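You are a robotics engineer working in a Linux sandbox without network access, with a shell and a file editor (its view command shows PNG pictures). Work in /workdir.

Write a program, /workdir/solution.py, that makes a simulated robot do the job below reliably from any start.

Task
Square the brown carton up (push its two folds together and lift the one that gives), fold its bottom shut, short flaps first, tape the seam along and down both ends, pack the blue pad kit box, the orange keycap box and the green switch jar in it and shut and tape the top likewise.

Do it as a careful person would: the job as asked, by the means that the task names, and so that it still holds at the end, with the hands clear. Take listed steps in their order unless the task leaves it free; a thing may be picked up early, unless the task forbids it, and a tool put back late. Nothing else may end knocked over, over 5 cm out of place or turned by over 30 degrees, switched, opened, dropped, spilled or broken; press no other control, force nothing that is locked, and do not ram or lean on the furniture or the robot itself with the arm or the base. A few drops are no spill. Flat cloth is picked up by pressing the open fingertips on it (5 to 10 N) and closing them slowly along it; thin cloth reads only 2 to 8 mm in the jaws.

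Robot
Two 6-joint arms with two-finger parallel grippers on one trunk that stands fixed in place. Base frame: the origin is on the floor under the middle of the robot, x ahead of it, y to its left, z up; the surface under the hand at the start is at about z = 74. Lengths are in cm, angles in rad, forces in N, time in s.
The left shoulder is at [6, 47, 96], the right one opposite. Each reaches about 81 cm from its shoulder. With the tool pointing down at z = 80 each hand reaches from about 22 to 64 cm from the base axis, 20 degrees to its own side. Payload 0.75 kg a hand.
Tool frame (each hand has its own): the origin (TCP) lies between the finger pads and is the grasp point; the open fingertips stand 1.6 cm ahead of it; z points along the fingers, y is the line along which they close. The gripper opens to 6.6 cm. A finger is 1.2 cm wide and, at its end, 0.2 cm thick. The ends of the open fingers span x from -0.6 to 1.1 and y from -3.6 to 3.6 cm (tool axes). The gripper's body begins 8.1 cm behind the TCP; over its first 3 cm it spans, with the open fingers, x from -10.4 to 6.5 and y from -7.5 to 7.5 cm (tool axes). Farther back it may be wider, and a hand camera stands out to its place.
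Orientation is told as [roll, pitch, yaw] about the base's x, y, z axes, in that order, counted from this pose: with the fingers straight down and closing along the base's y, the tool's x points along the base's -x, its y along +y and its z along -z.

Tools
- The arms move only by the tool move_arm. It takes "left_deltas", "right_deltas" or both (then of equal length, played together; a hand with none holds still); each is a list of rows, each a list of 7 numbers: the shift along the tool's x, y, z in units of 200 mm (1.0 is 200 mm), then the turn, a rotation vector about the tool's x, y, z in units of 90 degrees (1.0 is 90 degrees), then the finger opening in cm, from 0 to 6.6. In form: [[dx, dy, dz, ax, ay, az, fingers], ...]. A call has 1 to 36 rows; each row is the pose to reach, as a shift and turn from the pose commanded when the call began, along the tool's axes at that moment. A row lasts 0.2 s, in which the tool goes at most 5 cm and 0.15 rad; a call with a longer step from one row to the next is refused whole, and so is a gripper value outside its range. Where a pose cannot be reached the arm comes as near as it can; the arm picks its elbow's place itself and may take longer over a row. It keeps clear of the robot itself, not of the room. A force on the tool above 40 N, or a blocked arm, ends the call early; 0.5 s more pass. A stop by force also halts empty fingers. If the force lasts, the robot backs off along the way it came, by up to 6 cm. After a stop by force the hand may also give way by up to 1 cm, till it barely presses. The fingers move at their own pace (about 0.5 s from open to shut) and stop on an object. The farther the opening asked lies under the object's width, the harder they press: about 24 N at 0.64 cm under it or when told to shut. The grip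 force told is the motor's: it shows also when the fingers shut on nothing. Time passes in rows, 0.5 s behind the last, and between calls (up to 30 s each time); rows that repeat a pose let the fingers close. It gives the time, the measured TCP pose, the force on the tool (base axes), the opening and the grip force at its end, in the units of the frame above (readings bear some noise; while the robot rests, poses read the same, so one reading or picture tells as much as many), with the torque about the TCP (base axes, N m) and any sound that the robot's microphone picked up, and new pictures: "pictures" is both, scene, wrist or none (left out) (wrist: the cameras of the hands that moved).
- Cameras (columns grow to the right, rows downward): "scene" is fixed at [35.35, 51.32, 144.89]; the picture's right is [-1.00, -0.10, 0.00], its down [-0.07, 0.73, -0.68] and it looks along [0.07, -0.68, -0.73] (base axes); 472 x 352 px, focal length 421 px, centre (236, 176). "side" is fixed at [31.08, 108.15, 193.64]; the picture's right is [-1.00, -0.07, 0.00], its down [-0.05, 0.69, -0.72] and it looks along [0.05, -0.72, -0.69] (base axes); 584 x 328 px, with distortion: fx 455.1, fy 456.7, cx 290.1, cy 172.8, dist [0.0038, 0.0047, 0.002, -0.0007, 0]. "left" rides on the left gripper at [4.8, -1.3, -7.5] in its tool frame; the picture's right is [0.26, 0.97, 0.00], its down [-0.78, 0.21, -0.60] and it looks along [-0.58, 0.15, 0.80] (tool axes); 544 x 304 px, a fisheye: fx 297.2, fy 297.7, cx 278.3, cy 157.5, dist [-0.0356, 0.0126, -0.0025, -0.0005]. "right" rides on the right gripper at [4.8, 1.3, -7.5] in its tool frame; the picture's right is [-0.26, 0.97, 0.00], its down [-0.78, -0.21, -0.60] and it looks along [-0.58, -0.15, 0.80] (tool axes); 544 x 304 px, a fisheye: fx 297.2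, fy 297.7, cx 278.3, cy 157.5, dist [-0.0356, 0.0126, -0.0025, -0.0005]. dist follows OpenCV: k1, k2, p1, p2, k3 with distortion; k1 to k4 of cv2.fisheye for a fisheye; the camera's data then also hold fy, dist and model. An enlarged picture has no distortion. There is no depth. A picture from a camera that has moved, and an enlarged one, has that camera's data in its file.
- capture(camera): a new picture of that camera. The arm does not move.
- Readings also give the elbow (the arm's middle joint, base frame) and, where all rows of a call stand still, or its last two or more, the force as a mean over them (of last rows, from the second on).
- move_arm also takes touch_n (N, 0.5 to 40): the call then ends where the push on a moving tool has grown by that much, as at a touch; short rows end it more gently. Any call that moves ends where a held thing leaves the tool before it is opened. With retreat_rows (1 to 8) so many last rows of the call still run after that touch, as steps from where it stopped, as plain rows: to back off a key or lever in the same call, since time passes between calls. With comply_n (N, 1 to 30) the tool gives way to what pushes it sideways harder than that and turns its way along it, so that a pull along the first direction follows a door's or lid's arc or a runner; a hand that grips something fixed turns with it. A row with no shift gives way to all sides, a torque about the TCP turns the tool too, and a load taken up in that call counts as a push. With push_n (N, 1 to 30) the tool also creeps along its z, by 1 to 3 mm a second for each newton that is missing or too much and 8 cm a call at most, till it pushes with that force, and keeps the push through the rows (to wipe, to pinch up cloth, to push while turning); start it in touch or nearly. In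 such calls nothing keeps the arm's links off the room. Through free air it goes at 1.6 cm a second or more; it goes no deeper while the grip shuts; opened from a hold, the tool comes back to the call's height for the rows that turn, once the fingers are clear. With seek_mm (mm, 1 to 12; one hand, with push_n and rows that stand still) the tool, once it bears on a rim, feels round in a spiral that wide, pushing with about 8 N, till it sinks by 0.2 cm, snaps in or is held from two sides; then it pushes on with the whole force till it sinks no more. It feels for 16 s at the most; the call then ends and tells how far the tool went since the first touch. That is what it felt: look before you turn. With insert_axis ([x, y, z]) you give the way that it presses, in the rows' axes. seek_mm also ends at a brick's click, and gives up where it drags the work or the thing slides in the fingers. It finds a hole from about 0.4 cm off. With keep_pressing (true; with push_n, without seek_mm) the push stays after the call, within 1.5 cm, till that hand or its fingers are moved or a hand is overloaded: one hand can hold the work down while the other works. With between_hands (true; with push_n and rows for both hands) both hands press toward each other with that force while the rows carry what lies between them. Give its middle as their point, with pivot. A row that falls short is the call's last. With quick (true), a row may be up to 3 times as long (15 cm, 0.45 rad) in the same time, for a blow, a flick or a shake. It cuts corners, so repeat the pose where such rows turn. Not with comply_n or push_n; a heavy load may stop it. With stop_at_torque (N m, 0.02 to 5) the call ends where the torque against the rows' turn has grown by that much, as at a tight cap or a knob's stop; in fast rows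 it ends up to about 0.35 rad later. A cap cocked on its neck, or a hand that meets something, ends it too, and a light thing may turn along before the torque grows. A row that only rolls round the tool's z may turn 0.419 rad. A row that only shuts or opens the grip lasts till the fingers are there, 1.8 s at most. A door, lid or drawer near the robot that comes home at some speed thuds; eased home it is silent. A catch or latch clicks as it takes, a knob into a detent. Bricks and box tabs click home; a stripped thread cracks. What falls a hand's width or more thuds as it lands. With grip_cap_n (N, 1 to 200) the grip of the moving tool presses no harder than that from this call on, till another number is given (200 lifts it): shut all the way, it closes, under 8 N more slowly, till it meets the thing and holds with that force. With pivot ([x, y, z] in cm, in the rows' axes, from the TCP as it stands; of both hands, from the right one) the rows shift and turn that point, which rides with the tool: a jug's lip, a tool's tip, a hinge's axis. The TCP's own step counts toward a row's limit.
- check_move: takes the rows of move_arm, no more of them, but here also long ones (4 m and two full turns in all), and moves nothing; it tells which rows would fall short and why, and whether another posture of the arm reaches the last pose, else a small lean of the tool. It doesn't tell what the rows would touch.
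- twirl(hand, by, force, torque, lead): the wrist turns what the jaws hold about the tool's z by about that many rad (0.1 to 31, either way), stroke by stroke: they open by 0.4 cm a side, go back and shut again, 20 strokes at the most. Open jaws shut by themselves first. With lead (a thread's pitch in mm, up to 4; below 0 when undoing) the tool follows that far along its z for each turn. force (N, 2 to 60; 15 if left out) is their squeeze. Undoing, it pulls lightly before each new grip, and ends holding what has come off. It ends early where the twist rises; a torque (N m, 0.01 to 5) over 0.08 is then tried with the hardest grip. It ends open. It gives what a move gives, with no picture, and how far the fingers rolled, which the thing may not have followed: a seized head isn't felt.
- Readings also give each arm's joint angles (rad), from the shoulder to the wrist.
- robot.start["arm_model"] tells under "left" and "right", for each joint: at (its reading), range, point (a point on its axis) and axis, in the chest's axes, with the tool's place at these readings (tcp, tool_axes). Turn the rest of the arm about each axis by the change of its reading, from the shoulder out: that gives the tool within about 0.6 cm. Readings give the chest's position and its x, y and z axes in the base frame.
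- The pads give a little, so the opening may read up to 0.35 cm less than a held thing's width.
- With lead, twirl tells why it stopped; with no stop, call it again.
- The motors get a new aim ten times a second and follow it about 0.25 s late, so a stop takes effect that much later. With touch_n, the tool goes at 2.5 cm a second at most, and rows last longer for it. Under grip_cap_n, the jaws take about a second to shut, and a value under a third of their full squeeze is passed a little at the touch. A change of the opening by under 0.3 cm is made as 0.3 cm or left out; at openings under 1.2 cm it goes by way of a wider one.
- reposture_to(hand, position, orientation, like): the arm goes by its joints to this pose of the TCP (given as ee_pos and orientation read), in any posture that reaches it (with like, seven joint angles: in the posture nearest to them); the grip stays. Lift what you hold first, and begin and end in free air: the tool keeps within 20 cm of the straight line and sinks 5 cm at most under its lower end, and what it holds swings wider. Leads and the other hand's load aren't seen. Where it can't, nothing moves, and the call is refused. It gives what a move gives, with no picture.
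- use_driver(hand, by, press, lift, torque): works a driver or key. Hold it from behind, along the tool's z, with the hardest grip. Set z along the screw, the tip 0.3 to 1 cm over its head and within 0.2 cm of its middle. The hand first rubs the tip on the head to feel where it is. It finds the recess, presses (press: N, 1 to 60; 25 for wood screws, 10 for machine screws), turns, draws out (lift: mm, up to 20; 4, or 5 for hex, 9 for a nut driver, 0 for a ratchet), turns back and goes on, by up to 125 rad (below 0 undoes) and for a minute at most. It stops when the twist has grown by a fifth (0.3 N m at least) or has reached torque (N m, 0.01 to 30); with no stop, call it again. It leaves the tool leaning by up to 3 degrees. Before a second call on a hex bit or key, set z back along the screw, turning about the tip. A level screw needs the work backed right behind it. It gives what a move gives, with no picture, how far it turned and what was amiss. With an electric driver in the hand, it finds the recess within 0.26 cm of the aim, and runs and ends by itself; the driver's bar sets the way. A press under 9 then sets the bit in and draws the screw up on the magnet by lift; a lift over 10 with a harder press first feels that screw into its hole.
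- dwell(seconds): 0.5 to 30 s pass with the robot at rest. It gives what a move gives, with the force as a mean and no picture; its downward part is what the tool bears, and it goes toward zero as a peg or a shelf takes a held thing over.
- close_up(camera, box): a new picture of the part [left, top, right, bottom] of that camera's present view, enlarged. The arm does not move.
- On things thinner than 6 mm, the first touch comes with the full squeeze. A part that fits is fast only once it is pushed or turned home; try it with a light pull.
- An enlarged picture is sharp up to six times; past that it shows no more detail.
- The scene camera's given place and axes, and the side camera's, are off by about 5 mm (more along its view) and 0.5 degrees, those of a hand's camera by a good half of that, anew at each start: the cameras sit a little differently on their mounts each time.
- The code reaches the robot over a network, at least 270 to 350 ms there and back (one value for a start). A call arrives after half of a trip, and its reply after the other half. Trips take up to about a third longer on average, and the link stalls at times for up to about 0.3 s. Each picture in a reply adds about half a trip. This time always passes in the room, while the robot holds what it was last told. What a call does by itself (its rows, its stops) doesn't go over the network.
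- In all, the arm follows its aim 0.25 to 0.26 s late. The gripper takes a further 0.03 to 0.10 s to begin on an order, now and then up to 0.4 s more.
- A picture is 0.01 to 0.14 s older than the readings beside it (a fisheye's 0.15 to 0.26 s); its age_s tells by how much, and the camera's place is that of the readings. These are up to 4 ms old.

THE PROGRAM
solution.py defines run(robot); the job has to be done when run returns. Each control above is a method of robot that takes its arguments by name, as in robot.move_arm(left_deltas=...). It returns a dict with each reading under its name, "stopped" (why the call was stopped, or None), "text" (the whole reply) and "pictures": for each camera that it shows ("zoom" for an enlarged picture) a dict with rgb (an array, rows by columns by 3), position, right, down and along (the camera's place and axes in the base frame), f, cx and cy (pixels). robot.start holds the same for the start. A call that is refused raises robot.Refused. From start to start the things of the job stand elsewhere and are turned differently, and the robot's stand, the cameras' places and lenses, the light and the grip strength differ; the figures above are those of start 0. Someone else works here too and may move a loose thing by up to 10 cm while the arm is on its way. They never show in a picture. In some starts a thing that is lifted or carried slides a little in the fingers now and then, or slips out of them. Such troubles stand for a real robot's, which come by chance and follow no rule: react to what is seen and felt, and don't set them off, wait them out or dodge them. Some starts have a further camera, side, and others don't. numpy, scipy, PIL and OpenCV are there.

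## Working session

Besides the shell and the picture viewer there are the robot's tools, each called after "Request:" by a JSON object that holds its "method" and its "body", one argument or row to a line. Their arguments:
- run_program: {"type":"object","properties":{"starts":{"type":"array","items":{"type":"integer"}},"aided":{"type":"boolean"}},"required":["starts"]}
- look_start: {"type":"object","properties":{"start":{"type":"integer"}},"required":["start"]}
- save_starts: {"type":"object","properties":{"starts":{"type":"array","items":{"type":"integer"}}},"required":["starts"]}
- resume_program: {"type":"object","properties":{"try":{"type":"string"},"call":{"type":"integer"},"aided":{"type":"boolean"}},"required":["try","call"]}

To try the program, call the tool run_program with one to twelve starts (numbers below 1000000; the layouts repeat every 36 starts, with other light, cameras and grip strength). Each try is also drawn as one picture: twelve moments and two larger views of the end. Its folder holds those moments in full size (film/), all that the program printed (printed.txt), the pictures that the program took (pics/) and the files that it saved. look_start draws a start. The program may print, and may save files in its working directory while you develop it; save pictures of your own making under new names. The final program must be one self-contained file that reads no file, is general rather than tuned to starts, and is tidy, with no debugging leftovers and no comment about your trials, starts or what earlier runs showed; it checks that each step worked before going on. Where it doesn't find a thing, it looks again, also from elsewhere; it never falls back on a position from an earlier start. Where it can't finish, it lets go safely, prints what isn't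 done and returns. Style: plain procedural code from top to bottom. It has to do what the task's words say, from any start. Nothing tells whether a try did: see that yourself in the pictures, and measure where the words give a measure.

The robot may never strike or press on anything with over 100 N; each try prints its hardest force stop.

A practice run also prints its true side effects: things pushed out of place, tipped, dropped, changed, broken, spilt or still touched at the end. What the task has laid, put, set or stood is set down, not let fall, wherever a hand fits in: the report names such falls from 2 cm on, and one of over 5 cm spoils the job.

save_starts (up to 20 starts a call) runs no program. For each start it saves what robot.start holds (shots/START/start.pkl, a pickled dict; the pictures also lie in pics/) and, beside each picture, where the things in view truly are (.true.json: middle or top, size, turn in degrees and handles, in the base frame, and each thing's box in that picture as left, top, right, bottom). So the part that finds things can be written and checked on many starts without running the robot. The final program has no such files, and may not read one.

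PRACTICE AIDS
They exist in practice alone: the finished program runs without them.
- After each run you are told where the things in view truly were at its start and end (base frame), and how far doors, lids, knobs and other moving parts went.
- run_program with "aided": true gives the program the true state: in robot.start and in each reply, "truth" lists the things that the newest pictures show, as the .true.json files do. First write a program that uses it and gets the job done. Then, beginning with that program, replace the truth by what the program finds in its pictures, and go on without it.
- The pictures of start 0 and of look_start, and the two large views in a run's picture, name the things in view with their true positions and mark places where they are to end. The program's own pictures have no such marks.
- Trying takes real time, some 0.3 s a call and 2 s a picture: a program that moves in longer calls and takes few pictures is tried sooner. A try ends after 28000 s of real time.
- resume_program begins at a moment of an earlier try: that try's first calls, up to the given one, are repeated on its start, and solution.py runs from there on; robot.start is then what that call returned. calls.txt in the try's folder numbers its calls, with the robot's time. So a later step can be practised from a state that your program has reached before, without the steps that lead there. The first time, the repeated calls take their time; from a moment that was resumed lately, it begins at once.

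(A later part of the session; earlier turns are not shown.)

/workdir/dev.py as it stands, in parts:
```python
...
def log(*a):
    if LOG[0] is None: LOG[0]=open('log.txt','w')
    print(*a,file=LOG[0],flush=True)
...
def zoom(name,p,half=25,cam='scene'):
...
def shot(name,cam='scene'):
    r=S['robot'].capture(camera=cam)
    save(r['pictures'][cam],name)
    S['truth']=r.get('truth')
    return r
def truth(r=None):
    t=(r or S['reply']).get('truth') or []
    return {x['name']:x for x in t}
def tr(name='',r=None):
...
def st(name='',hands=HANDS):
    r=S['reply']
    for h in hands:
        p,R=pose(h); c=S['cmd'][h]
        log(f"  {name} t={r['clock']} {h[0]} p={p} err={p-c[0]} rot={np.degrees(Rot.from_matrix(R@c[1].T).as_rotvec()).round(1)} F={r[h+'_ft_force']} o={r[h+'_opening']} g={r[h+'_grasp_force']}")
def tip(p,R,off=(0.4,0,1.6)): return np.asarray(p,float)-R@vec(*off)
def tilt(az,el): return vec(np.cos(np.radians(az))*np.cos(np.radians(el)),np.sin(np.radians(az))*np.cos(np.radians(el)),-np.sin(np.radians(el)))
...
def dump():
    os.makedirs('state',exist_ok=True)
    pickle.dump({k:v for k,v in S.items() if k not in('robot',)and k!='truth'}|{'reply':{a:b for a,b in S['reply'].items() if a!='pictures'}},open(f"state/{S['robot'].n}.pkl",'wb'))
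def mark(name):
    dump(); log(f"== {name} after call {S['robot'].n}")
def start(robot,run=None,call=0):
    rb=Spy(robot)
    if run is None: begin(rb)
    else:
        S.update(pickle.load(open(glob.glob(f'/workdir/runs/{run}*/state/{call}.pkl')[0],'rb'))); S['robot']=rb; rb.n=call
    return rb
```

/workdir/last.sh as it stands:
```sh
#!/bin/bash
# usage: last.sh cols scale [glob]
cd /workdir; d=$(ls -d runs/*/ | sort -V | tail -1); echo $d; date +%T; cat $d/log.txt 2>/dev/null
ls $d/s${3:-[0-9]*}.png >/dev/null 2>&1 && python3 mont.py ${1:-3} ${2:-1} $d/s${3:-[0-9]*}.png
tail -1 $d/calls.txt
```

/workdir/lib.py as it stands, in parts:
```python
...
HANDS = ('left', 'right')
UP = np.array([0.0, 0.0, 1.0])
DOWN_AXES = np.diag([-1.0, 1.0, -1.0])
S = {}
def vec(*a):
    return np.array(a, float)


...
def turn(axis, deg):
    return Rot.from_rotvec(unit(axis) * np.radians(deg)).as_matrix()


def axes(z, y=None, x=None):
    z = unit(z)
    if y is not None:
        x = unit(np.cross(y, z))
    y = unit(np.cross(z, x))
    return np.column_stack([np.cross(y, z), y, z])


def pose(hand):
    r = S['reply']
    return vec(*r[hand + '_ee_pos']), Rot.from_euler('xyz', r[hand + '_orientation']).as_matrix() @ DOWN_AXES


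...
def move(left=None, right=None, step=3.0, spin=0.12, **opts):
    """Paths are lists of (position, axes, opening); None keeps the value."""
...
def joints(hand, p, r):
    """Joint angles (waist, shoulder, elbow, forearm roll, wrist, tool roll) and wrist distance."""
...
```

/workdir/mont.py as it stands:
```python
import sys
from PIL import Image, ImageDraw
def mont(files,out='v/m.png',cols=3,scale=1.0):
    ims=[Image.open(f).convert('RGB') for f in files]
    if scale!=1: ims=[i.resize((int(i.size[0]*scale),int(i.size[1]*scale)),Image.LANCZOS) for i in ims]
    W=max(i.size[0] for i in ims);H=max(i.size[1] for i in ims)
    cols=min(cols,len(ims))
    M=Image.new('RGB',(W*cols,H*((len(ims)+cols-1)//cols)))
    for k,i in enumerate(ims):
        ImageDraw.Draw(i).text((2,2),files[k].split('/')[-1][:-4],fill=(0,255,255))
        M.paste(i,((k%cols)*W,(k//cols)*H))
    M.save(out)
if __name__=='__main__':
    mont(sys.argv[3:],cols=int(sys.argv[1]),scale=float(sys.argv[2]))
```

```bash
cd /workdir && ./last.sh 3 0.9 | sed -E 's/(ba|fr|le|ri)[BTW]=-?[0-9]+ //g'
```

```text
runs/011_start17/
17:56:49
  at t=5.1 l p=[38.   -3.27 76.35] err=[0.3  0.22 0.41] rot=[ 0.2 -0.2  0.4] F=[-5.2, 7.9, 5.9] o=2.99 g=0.0
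  at t=5.1 r p=[ 39.17 -47.74  76.48] err=[0.5  0.62 0.38] rot=[ 0.9 -0.5  0.2] F=[2.1, 0.7, 3.4] o=4.99 g=0.1
  grip t=6.9 r p=[ 39.09 -47.77  76.38] err=[0.42 0.59 0.28] rot=[ 1.  -0.5  0.3] F=[0.5, 0.9, 4.8] o=2.2 g=33.0
  lift t=9.5 r p=[ 38.05 -47.73  87.51] err=[-1.02  0.13 -1.09] rot=[ 1.1  2.3 -0.2] F=[0.3, -0.7, -9.7] o=2.18 g=32.5
lift: C[42.4, -9.1, 74.2] y-90.0 t0 gun[43.3, -46.8, 85.4] y-10.0 t28 h[[34.9, -47.1, 89.8]]
  nose t=14.3 r p=[ 53.17 -21.91 101.72] err=[-0.08 -0.21 -0.38] rot=[-0.9  0.1  0.5] F=[2.1, -0.9, -0.8] o=2.18 g=32.1
nose: C[42.4, -9.2, 74.2] y-90.0 t0 gun[55.8, -20.6, 97.5] y87.0 t119 h[[53.9, -25.0, 105.7]]
  nose t=17.2 r p=[ 52.98 -22.07  96.85] err=[-0.27 -0.37 -2.25] rot=[-0.2  2.8 -0. ] F=[0.5, 0.2, -9.6] o=2.18 g=32.2
: C[42.4, -9.2, 74.2] y-90.0 t0 gun[55.1, -23.0, 92.1] y167.0 t91 h[[53.7, -23.0, 101.5]]
== nose after call 9
  77 t=18.7 r p=[ 53.19 -22.12  95.95] err=[-0.06 -0.42 -0.15] rot=[-0.4  0.2 -0.3] F=[1.0, 0.7, 0.6] o=2.18 g=32.6
77: C[42.4, -9.2, 74.2] y-90.0 t0 gun[55.5, -23.0, 91.2] y53.0 t90 h[[53.8, -23.0, 100.6]]
  76 t=19.7 r p=[ 53.23 -21.95  95.34] err=[-0.02 -0.25  0.24] rot=[ 0.2  0.1 -0.4] F=[3.8, -0.3, 3.3] o=2.18 g=31.8
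76: C[42.4, -9.2, 74.2] y-90.0 t0 gun[55.6, -22.8, 90.6] y69.0 t91 h[[53.8, -22.9, 100.0]]
  75.5 t=20.8 r p=[ 53.33 -21.86  95.32] err=[ 0.08 -0.16  0.72] rot=[ 0.6  0.1 -0.6] F=[-0.2, -1.0, 5.0] o=2.18 g=32.4
75.5: C[42.4, -9.2, 74.2] y-90.0 t0 gun[55.7, -22.8, 90.6] y82.0 t91 h[[53.9, -22.8, 100.0]]
  75 t=21.8 r p=[ 53.44 -21.76  95.26] err=[ 0.19 -0.06  1.16] rot=[ 1.2 -0.  -0.8] F=[-1.7, -0.8, 8.5] o=2.18 g=32.4
75: C[42.4, -9.2, 74.2] y-90.0 t0 gun[55.8, -22.7, 90.6] y115.0 t90 h[[54.0, -22.7, 99.9]]
  47 t=23.8 r p=[ 50.96 -21.87  95.32] err=[ 0.71 -0.17  1.22] rot=[ 1.6 -0.4 -1.2] F=[9.7, 1.0, 8.6] o=2.18 g=32.5
47: C[42.4, -9.2, 74.2] y-90.0 t0 gun[53.3, -22.9, 90.6] y1.0 t90 h[[51.6, -22.8, 100.0]]
  43 t=25.9 r p=[ 47.01 -21.69  95.35] err=[0.76 0.01 1.25] rot=[ 1.8 -0.4 -1.3] F=[8.6, 0.3, 8.2] o=2.18 g=32.1
43: C[42.4, -9.2, 74.2] y-90.0 t0 gun[49.5, -22.7, 90.6] y-4.0 t90 h[[47.7, -22.6, 100.0]]
  37 t=28.5 r p=[ 40.92 -21.46  95.42] err=[0.67 0.24 1.32] rot=[ 1.9 -0.8 -1.3] F=[7.2, 1.3, 11.2] o=2.18 g=32.5
37: C[42.4, -9.2, 74.2] y-90.0 t0 gun[43.4, -22.4, 90.6] y-2.0 t90 h[[41.6, -22.3, 100.0]]
  up t=31.2 r p=[ 39.   -22.01  98.68] err=[-0.25 -0.31 -1.42] rot=[-0.6  1.7 -0.3] F=[-0.6, -1.2, -10.0] o=2.18 g=32.2
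up: C[42.4, -9.2, 74.2] y-90.0 t0 gun[41.2, -23.0, 93.9] y-134.0 t88 h[[39.8, -22.6, 103.3]]
23 32.1 s capture
```

View /workdir/v/m.png

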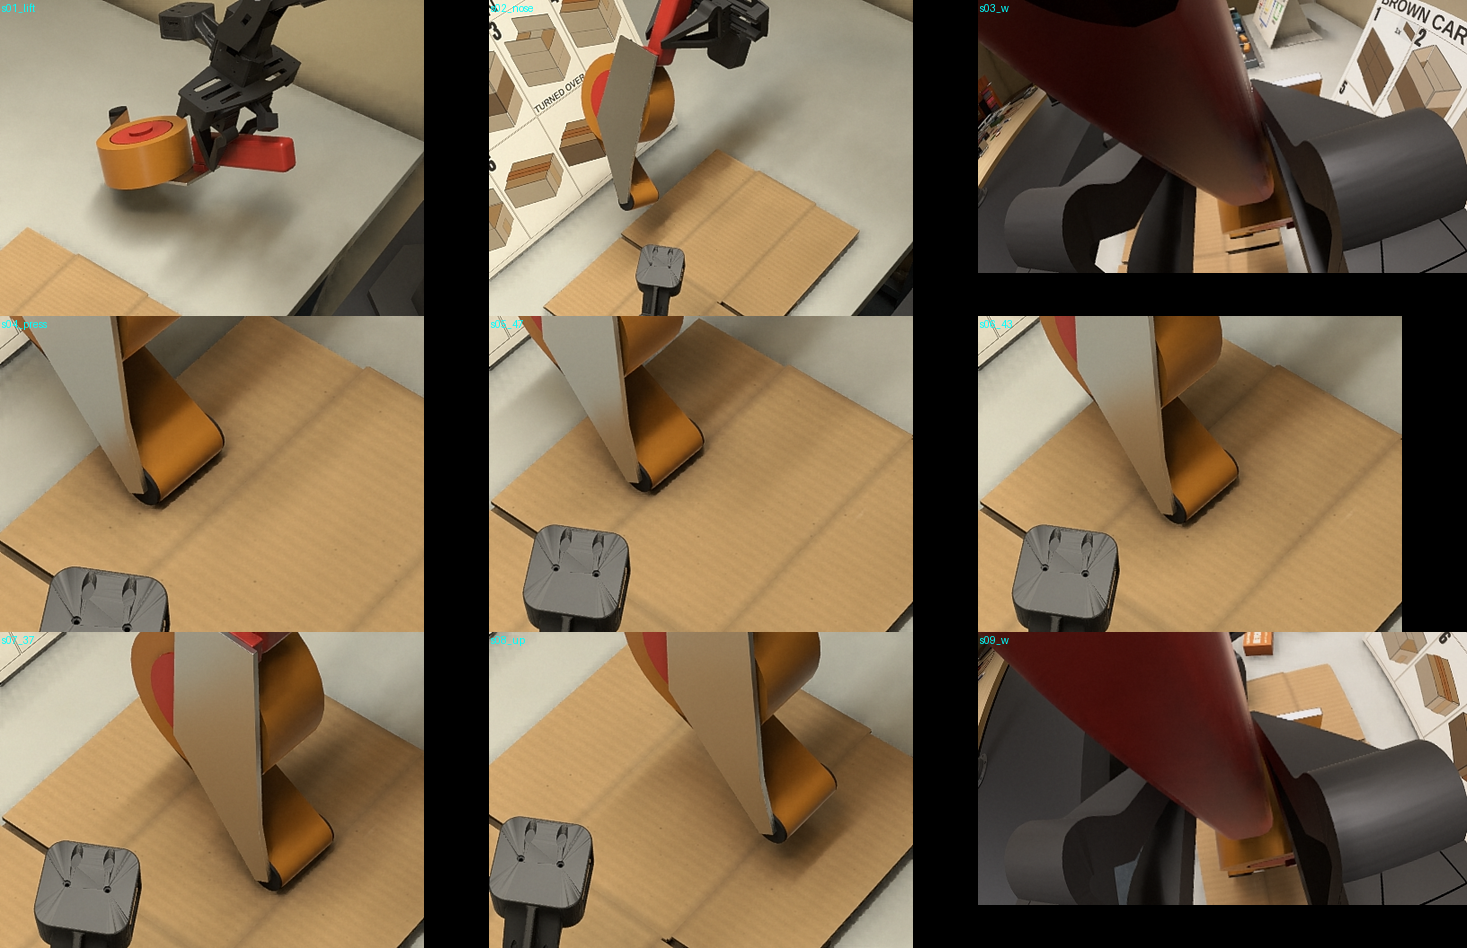

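```bash
cd /workdir && cat > solution.py <<'E'
import sys; sys.path.insert(0,'/workdir')
from dev import *
ROLLER=vec(14.1,-5,0)
def gun_axes(s,lean):
    R=np.column_stack([-UP,-s,np.cross(UP,s)])
    return turn(R[:,2],lean)@R
def run(robot):
    robot=start(robot,'011',9)
    Rg=axes(tilt(0,56),y=(0,1,0)); pg=vec(-5.0,-1.75,0.7)
    def hand(roller,R): return roller+R@(pg-ROLLER), R@Rg
    s=vec(-1,0,0); RN=gun_axes(s,0)
    RL=axes(tilt(-60,55),x=(0,0,-1))
    move(left=(tip((36,0.5,80),RL),RL,0));move(left=(tip((36,0.5,74.2),RL),RL,0))
    def stroke(name,y,x0,x1,lean,z):
        R=gun_axes(s,lean)
        move(right=hand(vec(x0,y,80),R))
        move(right=[hand(vec(x0,y,z),R)]*4,step=1); st(name,['right'])
        move(right=hand(vec(x1,y,z),R),step=1); st(name,['right'])
        tr(name,zoom(name,((x0+x1)/2,y,78),10))
        move(right=hand(vec(x1,y,80),R))
    stroke('hard',-25,50,42,0,74.0)
    stroke('leanback',-25,50,42,-25,74.8)
    stroke('leanfwd',-25,50,42,35,74.8)
    stroke('reverse',-25,42,50,0,74.8)
    stroke('wall',-5.7,46,38,0,74.6)
    zoom('end',(42,-12,78),18)
E
```

```text
(no output)
```

Request:
{"method": "resume_program", "body": {
  "try": "011_start17",
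  "call": 9,
  "aided": true
}}

```text
start 17: the program ran to its end; ended at 65 s after 29 calls; force stops 0; side effects: carton left bottom is still touched; tape gun is still touched; picture: runs/012_start17/film.png
truly, at the start (base frame, cm): brown carton middle [42.3, -9.0, 74.2], turned -90.0 degrees; blue pad kit box middle [33.9, 12.7, 75.9], turned 105.0 degrees; brown carton inside top [37.8, -9.0, 81.8], turned -90.0 degrees; orange keycap box middle [46.3, 13.1, 75.3], turned 72.0 degrees; green switch jar middle [55.3, 14.0, 76.2], turned -90.0 degrees; brown carton back bottom flap middle [33.4, -24.0, 75.1], turned to 0.0 degrees (shut 90.0, open 0.0); brown carton back wall middle [42.3, -24.0, 75.1], turned to 178.0 degrees (shut 90.0, open 0.0); brown carton front bottom flap middle [33.4, -9.0, 74.2], turned to 0.0 degrees (shut 90.0, open 0.0); brown carton left bottom flap middle [33.8, -5.5, 74.8], turned to 0.0 degrees (shut 90.0, open 0.0); brown carton back top flap middle [51.2, -24.0, 75.1], turned to 0.0 degrees (shut 90.0, open 0.0); brown carton left wall middle [42.3, -5.5, 74.8], turned to 2.0 degrees (shut 90.0, open 0.0); brown carton front top flap middle [51.2, -9.0, 74.2], turned to 0.0 degrees (shut 90.0, open 0.0); brown carton left top flap middle [50.8, -5.5, 74.8], turned to 0.0 degrees (shut 90.0, open 0.0); green plug middle [43.4, 43.5, 74.5], turned -90.0 degrees; red tape gun middle [44.3, -47.0, 76.9], turned -10.0 degrees; green cable middle [33.8, 48.5, 74.3]
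truly, at the end (base frame, cm): brown carton middle [42.9, -9.3, 74.2], turned -92.0 degrees; blue pad kit box middle [33.9, 12.7, 75.9], turned 105.0 degrees; brown carton inside top [38.5, -9.2, 81.8], turned -92.0 degrees; orange keycap box middle [46.3, 13.1, 75.3], turned 72.0 degrees; green switch jar middle [55.3, 14.0, 76.2], turned -90.0 degrees; brown carton left bottom flap middle [34.5, -5.5, 74.8], turned to 0.3 degrees (shut 90.0, open 0.0); red tape gun middle [43.3, -8.2, 92.4], turned -126.0 degrees; brown carton left wall middle [43.0, -5.8, 74.8], turned to 2.0 degrees (shut 90.0, open 0.0); brown carton front bottom flap middle [34.0, -9.0, 74.2], turned to -0.0 degrees (shut 90.0, open 0.0); brown carton left top flap middle [51.5, -6.0, 74.8], turned to 0.0 degrees (shut 90.0, open 0.0); brown carton front top flap middle [51.8, -9.5, 74.2], turned to 0.0 degrees (shut 90.0, open 0.0); brown carton back bottom flap middle [33.6, -24.0, 75.1], turned to 0.0 degrees (shut 90.0, open 0.0); brown carton back wall middle [42.5, -24.3, 75.1], turned to 178.0 degrees (shut 90.0, open 0.0); brown carton back top flap middle [51.4, -24.5, 75.1], turned to 0.5 degrees (shut 90.0, open 0.0); leaflet middle [73.3, -15.0, 87.3], turned -90.0 degrees; green plug middle [43.4, 43.5, 74.5], turned -90.0 degrees
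truly, parts that move: brown carton back bottom flap turns from 90 (shut) to 0 (open) degrees: 0 at the start, 0 to 0 on the way, 0 at the end; brown carton back wall turns from 90 (shut) to 0 (open) degrees: 178 at the start, 178 to 178 on the way, 178 at the end; brown carton front bottom flap turns from 90 (shut) to 0 (open) degrees: 0 at the start, 0 to 0 on the way, -0 at the end; brown carton left bottom flap turns from 90 (shut) to 0 (open) degrees: 0 at the start, 0 to 0.4 on the way, 0.3 at the end; brown carton back top flap turns from 90 (shut) to 0 (open) degrees: 0 at the start, 0 to 0.6 on the way, 0.5 at the end; brown carton left wall turns from 90 (shut) to 0 (open) degrees: 2 at the start, 2 to 2 on the way, 2 at the end; brown carton front top flap turns from 90 (shut) to 0 (open) degrees: 0 at the start, 0 to 0 on the way, 0 at the end; brown carton left top flap turns from 90 (shut) to 0 (open) degrees: 0 at the start, 0 to 0 on the way, 0 at the end
```

```bash
cd /workdir && ./last.sh 3 0.9 | sed -E 's/(ba|fr|le|ri)[BTW]=-?[0-9]+ //g'
```

```text
runs/012_start17/
17:59:16
  hard t=23.8 r p=[ 53.52 -25.43  95.23] err=[0.27 0.27 2.13] rot=[ 2.3 -0.7 -0.9] F=[3.7, -0.1, 13.7] o=2.18 g=32.7
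  hard t=26.2 r p=[ 46.36 -25.74  95.37] err=[ 1.11 -0.04  2.27] rot=[ 2.8 -1.5 -1.7] F=[8.7, -0.4, 16.0] o=2.18 g=32.9
hard: C[42.8, -9.1, 74.2] y-91.0 t0 gun[48.8, -26.8, 90.7] y-31.0 t90 h[[46.9, -26.6, 100.0]]
  leanback t=33.2 r p=[ 61.08 -25.3   90.65] err=[ 0.06  0.4  -0.09] rot=[ 0.9  2.  -0.9] F=[15.5, 1.3, 3.0] o=2.27 g=33.4
  leanback t=35.6 r p=[ 53.18 -25.74  90.59] err=[ 0.16 -0.04 -0.15] rot=[ 0.7  2.1 -1.3] F=[13.5, 0.4, 1.9] o=2.27 g=33.0
leanback: C[42.8, -9.2, 74.2] y-91.0 t0 gun[52.5, -26.8, 85.9] y-177.0 t87 h[[55.9, -26.5, 94.8]]
  leanfwd t=42.6 r p=[ 42.06 -25.52  93.52] err=[0.35 0.18 1.21] rot=[ 0.7 -1.7  0.2] F=[1.0, -0.1, 7.2] o=2.18 g=32.5
  leanfwd t=45.1 r p=[ 34.32 -25.56  93.31] err=[0.61 0.14 1.  ] rot=[ 0.7 -2.  -0.1] F=[5.8, -1.3, 4.5] o=2.2 g=32.7
leanfwd: C[42.9, -9.2, 74.2] y-91.0 t0 gun[39.8, -27.0, 90.6] y-3.0 t90 h[[32.6, -26.6, 96.7]]
  reverse t=51.5 r p=[ 45.66 -25.51  95.35] err=[0.41 0.19 1.45] rot=[ 1.9 -0.2 -1. ] F=[2.0, 0.2, 11.4] o=2.18 g=32.1
  reverse t=54.0 r p=[ 52.89 -25.1   94.79] err=[-0.36  0.6   0.89] rot=[ 1.9  0.9 -0.3] F=[-10.7, 0.3, 6.4] o=2.24 g=32.6
reverse: C[42.9, -9.3, 74.2] y-92.0 t0 gun[54.7, -26.2, 90.1] y-174.0 t89 h[[53.9, -26.0, 99.6]]
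  wall t=60.6 r p=[49.33 -6.05 94.91] err=[0.08 0.35 1.21] rot=[ 1.2  0.2 -0.5] F=[1.8, 0.5, 7.4] o=2.18 g=32.5
  wall t=63.0 r p=[41.99 -6.36 94.89] err=[0.74 0.04 1.19] rot=[ 1.5  0.1 -1.1] F=[8.2, 4.3, 6.5] o=2.18 g=32.1
wall: C[42.9, -9.3, 74.2] y-92.0 t0 gun[44.3, -7.6, 90.3] y-128.0 t88 h[[42.8, -7.1, 99.7]]
38 65.1 s close_up
```

View /workdir/v/m.png

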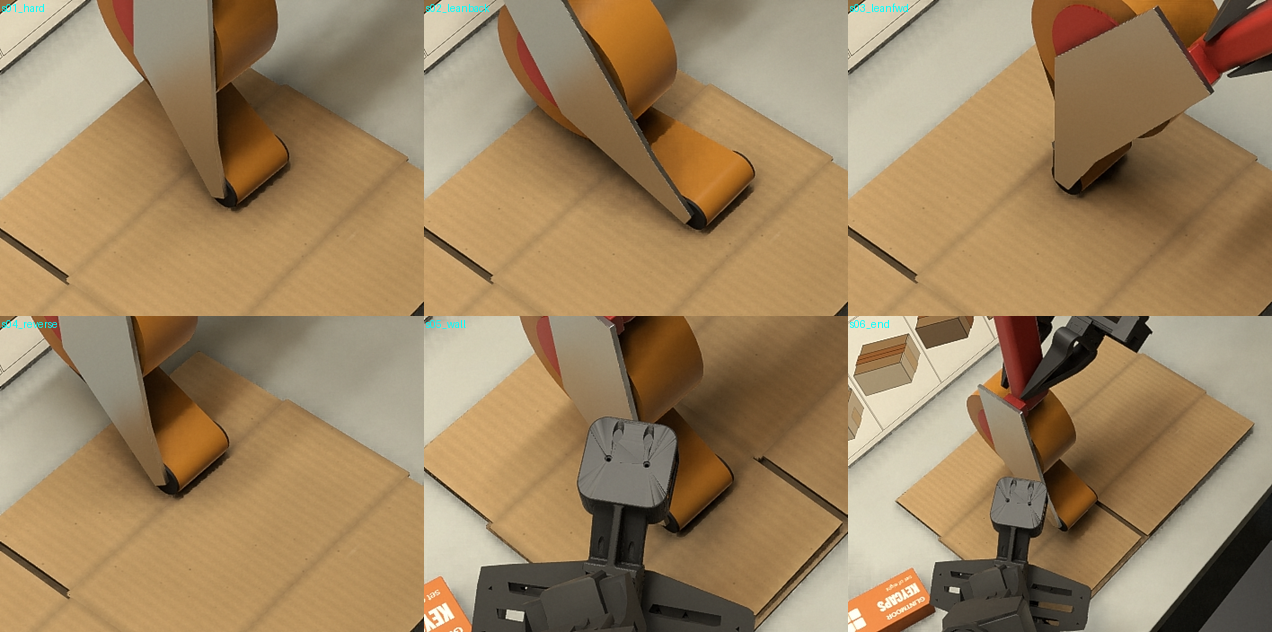

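```bash
cd /workdir
cat > solution.py <<'E'
import sys; sys.path.insert(0,'/workdir')
from dev import *
def settle(h,p,R,g=None,n=2):
    for i in range(n):
        c=S['cmd'][h][0]+(p-pose(h)[0]) if i else p
        move(**{h:(c,R,g)},step=2)
def run(robot):
    robot=start(robot)
    Z=lambda n: tr(n,zoom(n,(38,-8,80),20,'side'))
    RL=axes(tilt(-90,65),x=(-1,0,0)); RR=axes(tilt(90,72),x=(-1,0,0))
    move(left=(tip((47.3,2,80),RL),RL,0),right=(tip((47.3,-25,80),RR),RR,0))
    move(left=(tip((47.3,2,74.2),RL),RL),right=(tip((47.3,-25,74.4),RR),RR),step=1); st('press')
    move(left=(tip((38,1,74.2),RL),RL),right=(tip((38,-26,74.4),RR),RR),step=1); st('drag')
    move(left=(tip((38,1,80),RL),RL),right=(tip((38,-26,80),RR),RR))
    r=shot('drag','side'); tr('drag',r)
    T=truth(r)['brown carton']; c=vec(*T['centre']); u=turn(UP,T['yaw'])@vec(1,0,0); az=T['yaw']
    c[2]=74
    A=c-11*u; B=c+11*u
    n=np.cross(UP,u)
    RL=axes(tilt(az,52),x=-n); RR=axes(tilt(az+180,72),x=-n)
    lo=(0.4,3.3*np.sign(-RR[2,1]),1.6)
    move(left=(tip(A-1.2*u+4*UP,RL),RL,0),right=(tip(B+16.5*u+4*UP,RR,lo),RR,6.6))
    move(left=(tip(A-1.2*u-0.5*UP,RL),RL,0),right=(tip(B+16.5*u-0.8*UP,RR,lo),RR,6.6),step=1); st('table')
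    p0=pose('right')[0]; log('tip z',(p0+pose('right')[1]@vec(*lo)))
    for i in range(3):
        move(right=(S['cmd']['right'][0]+UP*(p0[2]+0.75-pose('right')[0][2]),None)); st('raise',['right'])
    dz=S['cmd']['right'][0][2]-tip(B+0.85*UP,RR,lo)[2]
    mark('ready')
    L=(tip(A+1.5*u-0.4*UP,RL),RL)
    move(left=L,right=(tip(B+13*u+(0.85+dz)*UP,RR,lo),RR),step=0.5); st('in'); Z('in')
    for th,ov in ((8,2.5),(14,2.5),(22,2),(35,1.2),(50,.6),(70,.4),(90,.4),(100,.4)):
        F=B+(15*np.cos(np.radians(th))-ov)*u+(0.35+15*np.sin(np.radians(th)))*UP
        move(left=(tip(A+min(ov,1.5)*u-0.4*UP,RL),RL),right=(tip(F,RR,lo),RR),step=0.7); st(f'th{th}')
        if th in (22,70,100): Z(f'th{th}')
        else: tr(th)
    mark('up')
    RR=axes(tilt(az+180,90),x=-n)
    move(right=(tip(F-0.4*UP,RR,lo),RR),step=1); st('flat'); tr()
    move(left=(tip(A-14*u+12*UP,RL),RL)); tr()
    for top in (120,135,150):
        path=[(tip(B+(15*np.cos(np.radians(th)))*u+(-0.1+15*np.sin(np.radians(th)))*UP,RR,lo),RR) for th in range(100,top+1,5)]
        move(right=path,step=1); st(top,['right']); Z(top)
        move(right=path[::-1],step=1); tr('back')
    move(right=[(tip(B+(15*np.cos(np.radians(th)))*u+(0.3+15*np.sin(np.radians(th))+e)*UP,RR,lo),RR) for th,e in ((95,0),(90,0.5),(80,2),(70,6))],step=1)
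    Z('rel')
E
```

```text
(no output)
```

Request:
{"method": "run_program", "body": {
  "starts": [6],
  "aided": true
}}

```text
start 6: the program ran to its end; ended at 67 s after 36 calls; force stops 0; side effects: none; picture: runs/013_start6/film.png
truly, at the start (base frame, cm): brown carton middle [47.3, -4.0, 74.2], turned -90.0 degrees; blue pad kit box middle [37.4, 24.0, 75.9], turned 142.0 degrees; brown carton inside top [42.8, -4.0, 81.8], turned -90.0 degrees; orange keycap box middle [49.8, 21.0, 75.3], turned -90.0 degrees; green switch jar middle [60.3, 19.0, 76.2], turned -90.0 degrees; brown carton front bottom flap middle [38.4, -4.0, 74.2], turned to 0.0 degrees (shut 90.0, open 0.0); brown carton left bottom flap middle [38.8, -0.5, 74.8], turned to 0.0 degrees (shut 90.0, open 0.0); brown carton back bottom flap middle [38.4, -19.0, 75.1], turned to 0.0 degrees (shut 90.0, open 0.0); brown carton left wall middle [47.3, -0.5, 74.8], turned to 2.0 degrees (shut 90.0, open 0.0); brown carton right bottom flap middle [38.8, -22.5, 74.4], turned to -0.0 degrees (shut 90.0, open 0.0); brown carton back wall middle [47.3, -19.0, 75.1], turned to 178.0 degrees (shut 90.0, open 0.0); brown carton right wall middle [47.3, -22.5, 74.4], turned to 2.0 degrees (shut 90.0, open 0.0); brown carton left top flap middle [55.8, -0.5, 74.8], turned to 0.0 degrees (shut 90.0, open 0.0); brown carton front top flap middle [56.2, -4.0, 74.2], turned to 0.0 degrees (shut 90.0, open 0.0); brown carton back top flap middle [56.2, -19.0, 75.1], turned to 0.0 degrees (shut 90.0, open 0.0); green plug middle [48.4, 48.5, 74.5], turned -90.0 degrees
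truly, at the end (base frame, cm): brown carton middle [38.9, -4.4, 74.2], turned -88.0 degrees; blue pad kit box middle [37.3, 24.6, 75.9], turned 143.0 degrees; brown carton inside top [34.4, -4.5, 81.8], turned -88.0 degrees; orange keycap box middle [49.8, 21.0, 75.3], turned -90.0 degrees; green switch jar middle [60.3, 19.0, 76.2], turned -90.0 degrees; brown carton back wall middle [39.2, -19.4, 75.1], turned to 178.0 degrees (shut 90.0, open 0.0); brown carton right wall middle [39.3, -22.9, 74.4], turned to 2.0 degrees (shut 90.0, open 0.0); brown carton back top flap middle [48.1, -19.1, 75.1], turned to 0.0 degrees (shut 90.0, open 0.0); brown carton back bottom flap middle [30.4, -19.6, 75.1], turned to 0.0 degrees (shut 90.0, open 0.0); brown carton left wall middle [38.8, -0.9, 74.8], turned to 2.0 degrees (shut 90.0, open 0.0); brown carton left top flap middle [47.3, -0.6, 74.8], turned to 0.0 degrees (shut 90.0, open 0.0); brown carton front top flap middle [47.7, -4.1, 74.2], turned to 0.0 degrees (shut 90.0, open 0.0); brown carton front bottom flap middle [30.0, -4.6, 74.2], turned to 0.0 degrees (shut 90.0, open 0.0); brown carton left bottom flap middle [30.3, -1.1, 74.8], turned to 0.0 degrees (shut 90.0, open 0.0); green plug middle [48.4, 48.5, 74.5], turned -90.0 degrees; red tape gun middle [49.3, -42.0, 76.9], turned -10.0 degrees
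truly, parts that move: brown carton front bottom flap turns from 90 (shut) to 0 (open) degrees: 0 at the start, 0 to 0 on the way, 0 at the end; brown carton left bottom flap turns from 90 (shut) to 0 (open) degrees: 0 at the start, 0 to 0 on the way, 0 at the end; brown carton back bottom flap turns from 90 (shut) to 0 (open) degrees: 0 at the start, 0 to 0 on the way, 0 at the end; brown carton left wall turns from 90 (shut) to 0 (open) degrees: 2 at the start, 2 to 2 on the way, 2 at the end; brown carton right bottom flap turns from 90 (shut) to 0 (open) degrees: -0 at the start, -0 to -0 on the way, -0 at the end; brown carton back wall turns from 90 (shut) to 0 (open) degrees: 178 at the start, 178 to 178 on the way, 178 at the end; brown carton right wall turns from 90 (shut) to 0 (open) degrees: 2 at the start, 2 to 2 on the way, 2 at the end; brown carton left top flap turns from 90 (shut) to 0 (open) degrees: 0 at the start, 0 to 0 on the way, 0 at the end
```

```bash
cd /workdir && ./last.sh 3 0.8 | sed -E 's/(ba|fr|le|ri)[BT]=-?[01] //g; s/gun.*//'
```

```text
runs/013_start6/
18:03:17
  press t=5.2 l p=[47.65  2.58 76.61] err=[-0.05 -0.1   0.96] rot=[ 0.1  0.1 -0. ] F=[-10.5, 10.6, 10.1] o=0.0 g=22.7
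  press t=5.2 r p=[ 47.9  -24.95  76.84] err=[0.2  0.54 0.92] rot=[ 1.  -0.3  0.1] F=[-1.0, -1.6, 9.2] o=0.0 g=22.2
  drag t=8.0 l p=[40.5   2.1  76.56] err=[2.1  0.42 0.91] rot=[-0.8 -1.3  1.5] F=[8.9, -3.7, 5.7] o=0.0 g=22.2
  drag t=8.0 r p=[ 39.75 -26.33  76.82] err=[1.35 0.16 0.9 ] rot=[ 1.5 -1.5 -1.5] F=[7.7, 1.4, 7.3] o=0.0 g=22.6
drag: C[39.6, -4.8, 74.2] y-91.0 t0 baW=178 leW=2 riW=2 
  table t=13.1 l p=[41.13  7.82 76.75] err=[ 0.9  -0.56  1.99] rot=[-1.3 -2.   0.1] F=[-3.8, 4.1, 19.9] o=0.0 g=22.5
  table t=13.1 r p=[ 39.71 -29.16  76.67] err=[0.14 0.5  0.93] rot=[ 1.1 -0.4  0.1] F=[-3.6, -2.8, 15.1] o=6.57 g=0.0
tip z [ 39.29 -31.75  74.08]
  raise t=14.1 r p=[ 39.69 -29.18  76.66] err=[0.12 0.48 0.17] rot=[ 1.  -0.3  0.1] F=[1.0, 0.8, -0.4] o=6.54 g=0.1
  raise t=15.2 r p=[ 39.4  -29.31  76.85] err=[-0.17  0.35 -0.4 ] rot=[0.6 0.6 0.4] F=[3.4, 1.6, -5.4] o=6.61 g=0.0
  raise t=16.2 r p=[ 39.45 -29.29  77.45] err=[-0.12  0.37 -0.37] rot=[0.6 0.4 0.3] F=[5.2, 2.1, -5.3] o=6.61 g=0.0
== ready after call 10
  in t=18.4 l p=[41.97  6.28 76.42] err=[1.79 0.6  1.56] rot=[-1.1 -1.5  1.8] F=[-4.8, 8.9, 13.5] o=0.0 g=22.5
  in t=18.4 r p=[ 39.5  -26.09  78.16] err=[-0.13  0.07  0.34] rot=[0.7 0.1 0.1] F=[-6.1, -2.8, 3.3] o=6.61 g=0.1
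in: C[39.6, -5.0, 74.2] y-91.0 t0 baW=178 leW=2 riW=2 
  th8 t=20.1 l p=[41.96  6.25 76.42] err=[1.78 0.57 1.56] rot=[-1.1 -1.5  1.8] F=[-4.2, 9.3, 14.1] o=0.0 g=23.2
  th8 t=20.1 r p=[ 39.21 -25.61  78.47] err=[-0.43 -0.1  -0.51] rot=[0.2 1.  0. ] F=[-0.6, -0.2, -4.8] o=6.61 g=0.1
8: C[39.6, -5.0, 74.2] y-91.0 t0 baW=178 leW=2 riW=2 
  th14 t=21.6 l p=[41.96  6.23 76.42] err=[1.78 0.55 1.56] rot=[-1.1 -1.5  1.8] F=[-4.7, 9.3, 13.3] o=0.0 g=22.7
  th14 t=21.6 r p=[ 39.17 -25.25  79.96] err=[-0.47 -0.04 -0.56] rot=[0.2 1.  0. ] F=[-0.1, -0.6, -5.4] o=6.61 g=0.0
14: C[39.6, -5.0, 74.2] y-91.0 t0 baW=178 leW=2 riW=2 
  th22 t=23.1 l p=[41.96  6.2  76.42] err=[1.78 0.52 1.56] rot=[-1.1 -1.5  1.8] F=[-3.8, 9.1, 13.1] o=0.0 g=22.6
  th22 t=23.1 r p=[ 39.27 -25.18  81.85] err=[-0.38 -0.11 -0.66] rot=[0.2 1.  0. ] F=[0.2, -0.2, -5.1] o=6.61 g=0.1
th22: C[39.6, -5.1, 74.2] y-91.0 t0 baW=178 leW=2 riW=2 
  th35 t=25.5 l p=[41.96  6.18 76.41] err=[1.77 0.2  1.55] rot=[-1.2 -1.5  1.8] F=[2.2, 2.8, 10.9] o=0.0 g=22.7
  th35 t=25.5 r p=[ 39.31 -24.47  84.84] err=[-0.35 -0.22 -0.66] rot=[0.1 1.  0. ] F=[0.2, -1.4, -4.4] o=6.61 g=0.1
35: C[39.6, -5.1, 74.2] y-91.0 t0 baW=178 leW=2 riW=2 
  th50 t=27.5 l p=[41.91  6.18 76.45] err=[ 1.71 -0.4   1.59] rot=[-1.6 -1.5  1.8] F=[9.7, -5.9, 6.2] o=0.0 g=22.6
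  th50 t=27.5 r p=[ 39.38 -22.46  87.71] err=[-0.32 -0.26 -0.67] rot=[-0.1  1.1 -0. ] F=[0.7, -0.5, -5.4] o=6.61 g=0.1
50: C[39.6, -5.1, 74.2] y-91.0 t0 baW=178 leW=2 riW=2 
  th70 t=30.0 l p=[41.87  6.19 76.45] err=[ 1.67 -0.59  1.59] rot=[-1.6 -1.5  1.8] F=[7.4, -5.7, 6.8] o=0.0 g=23.0
  th70 t=30.0 r p=[ 39.68 -18.09  91.18] err=[-0.09 -0.2   0.19] rot=[0.4 0.1 0. ] F=[-5.7, -5.4, 0.4] o=6.61 g=0.0
th70: C[39.5, -5.1, 74.2] y-91.0 t0 baW=178 leW=2 riW=2 
  th90 t=33.0 l p=[41.84  6.21 76.42] err=[ 1.64 -0.57  1.56] rot=[-1.6 -1.5  1.8] F=[7.6, -4.4, 6.7] o=0.0 g=22.9
  th90 t=33.0 r p=[ 39.79 -13.08  92.04] err=[-0.07 -0.32  0.15] rot=[0.3 0.1 0.1] F=[-6.4, -5.9, -0.1] o=6.61 g=0.1
90: C[39.5, -5.1, 74.2] y-91.0 t0 baW=178 leW=2 riW=2 
  th100 t=34.6 l p=[41.82  6.21 76.42] err=[ 1.62 -0.57  1.56] rot=[-1.6 -1.5  1.8] F=[7.1, -4.7, 8.0] o=0.0 g=22.4
  th100 t=34.6 r p=[ 39.84 -10.47  91.92] err=[-0.07 -0.31  0.26] rot=[0.2 0.1 0.1] F=[-5.3, -6.4, -0.6] o=6.61 g=0.0
th100: C[39.5, -5.1, 74.2] y-91.0 t0 baW=178 leW=2 riW=2 
== up after call 23
  flat t=36.6 l p=[41.81  6.22 76.42] err=[ 1.61 -0.56  1.56] rot=[-1.6 -1.5  1.7] F=[6.3, -3.8, 6.7] o=0.0 g=22.8
  flat t=36.6 r p=[39.89 -9.61 90.56] err=[-0.03 -0.11  0.24] rot=[ 0.3  0.2 -0.3] F=[-6.1, -8.6, -0.2] o=6.61 g=0.1
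: C[39.5, -5.1, 74.2] y-90.0 t0 baW=178 leW=2 riW=2 
: C[38.9, -4.4, 74.2] y-88.0 t0 baW=178 leW=2 riW=2 
  120 t=41.4 r p=[40.08 -5.17 88.6 ] err=[ 0.08 -0.16  0.11] rot=[ 0.2 -0.   0.1] F=[-7.6, -11.1, -0.7] o=6.61 g=0.1
120: C[38.9, -4.4, 74.2] y-88.0 t0 baW=178 leW=2 riW=2 
back: C[38.9, -4.4, 74.2] y-88.0 t0 baW=178 leW=2 riW=2 
  135 t=48.4 r p=[40.13 -2.09 86.36] err=[ 0.08 -0.19  0.25] rot=[ 0.2 -0.   0.1] F=[-9.0, -11.7, -0.7] o=6.61 g=0.0
135: C[38.9, -4.4, 74.2] y-88.0 t0 baW=178 leW=2 riW=2 
back: C[38.9, -4.4, 74.2] y-88.0 t0 baW=178 leW=2 riW=2 
  150 t=57.8 r p=[40.28  0.27 83.12] err=[ 0.19 -0.21  0.12] rot=[ 0.1  0.1 -0. ] F=[-9.9, -13.9, 0.8] o=6.61 g=0.2
150: C[38.9, -4.4, 74.2] y-88.0 t0 baW=178 leW=2 riW=2 
back: C[38.9, -4.4, 74.2] y-88.0 t0 baW=178 leW=2 riW=2 
rel: C[38.9, -4.4, 74.2] y-88.0 t0 baW=178 leW=2 riW=2 
36 66.9 s close_up
```

View /workdir/v/m.png

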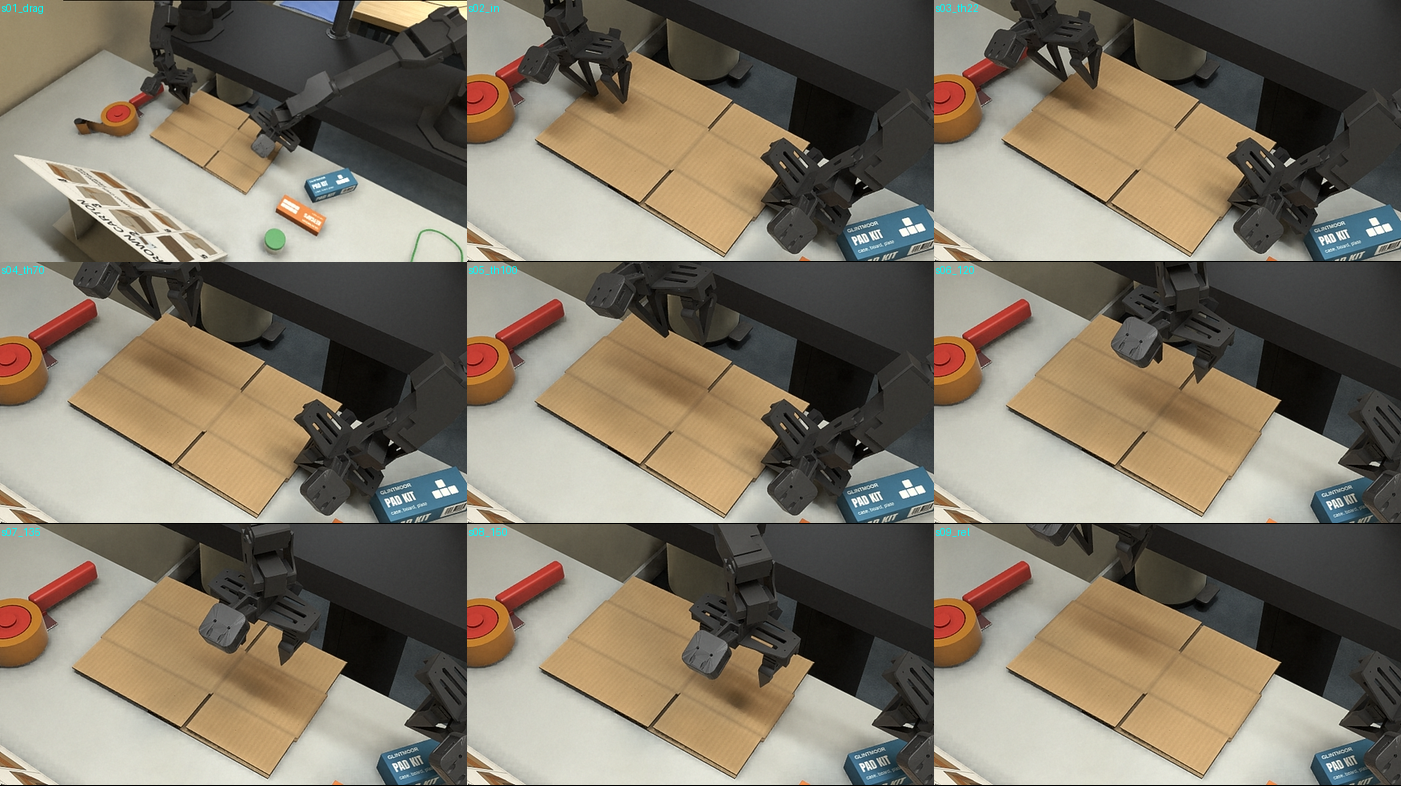

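```bash
cd /workdir && cat > solution.py <<'E'
import sys; sys.path.insert(0,'/workdir')
from dev import *
def run(robot):
    robot=start(robot)
    rng=np.random.default_rng(0)
    out=[]
    for i in range(14):
        W={}
        for h,sd in (('left',1),('right',-1)):
            p=vec(rng.uniform(27,42),sd*rng.uniform(14,30),rng.uniform(88,102))
            R=turn(UP,-sd*30+rng.uniform(-30,30))@turn((0,1,0),-rng.uniform(0,35))@turn((1,0,0),rng.uniform(-20,20))@DOWN_AXES
            W[h]=(p,R)
        q0={h:np.delete(S['reply'][h+'_joint angles'],2) for h in HANDS}
        move(**W,step=3 if i%2 else 1.5,spin=0.12 if i%2 else 0.06)
        for h in HANDS:
            q=np.delete(S['reply'][h+'_joint angles'],2)
            out.append((h,q0[h],q,joints(h,*W[h])[0],joints(h,*pose(h))[0]))
    pickle.dump(out,open('o.pkl','wb'))
E
```

```text
(no output)
```

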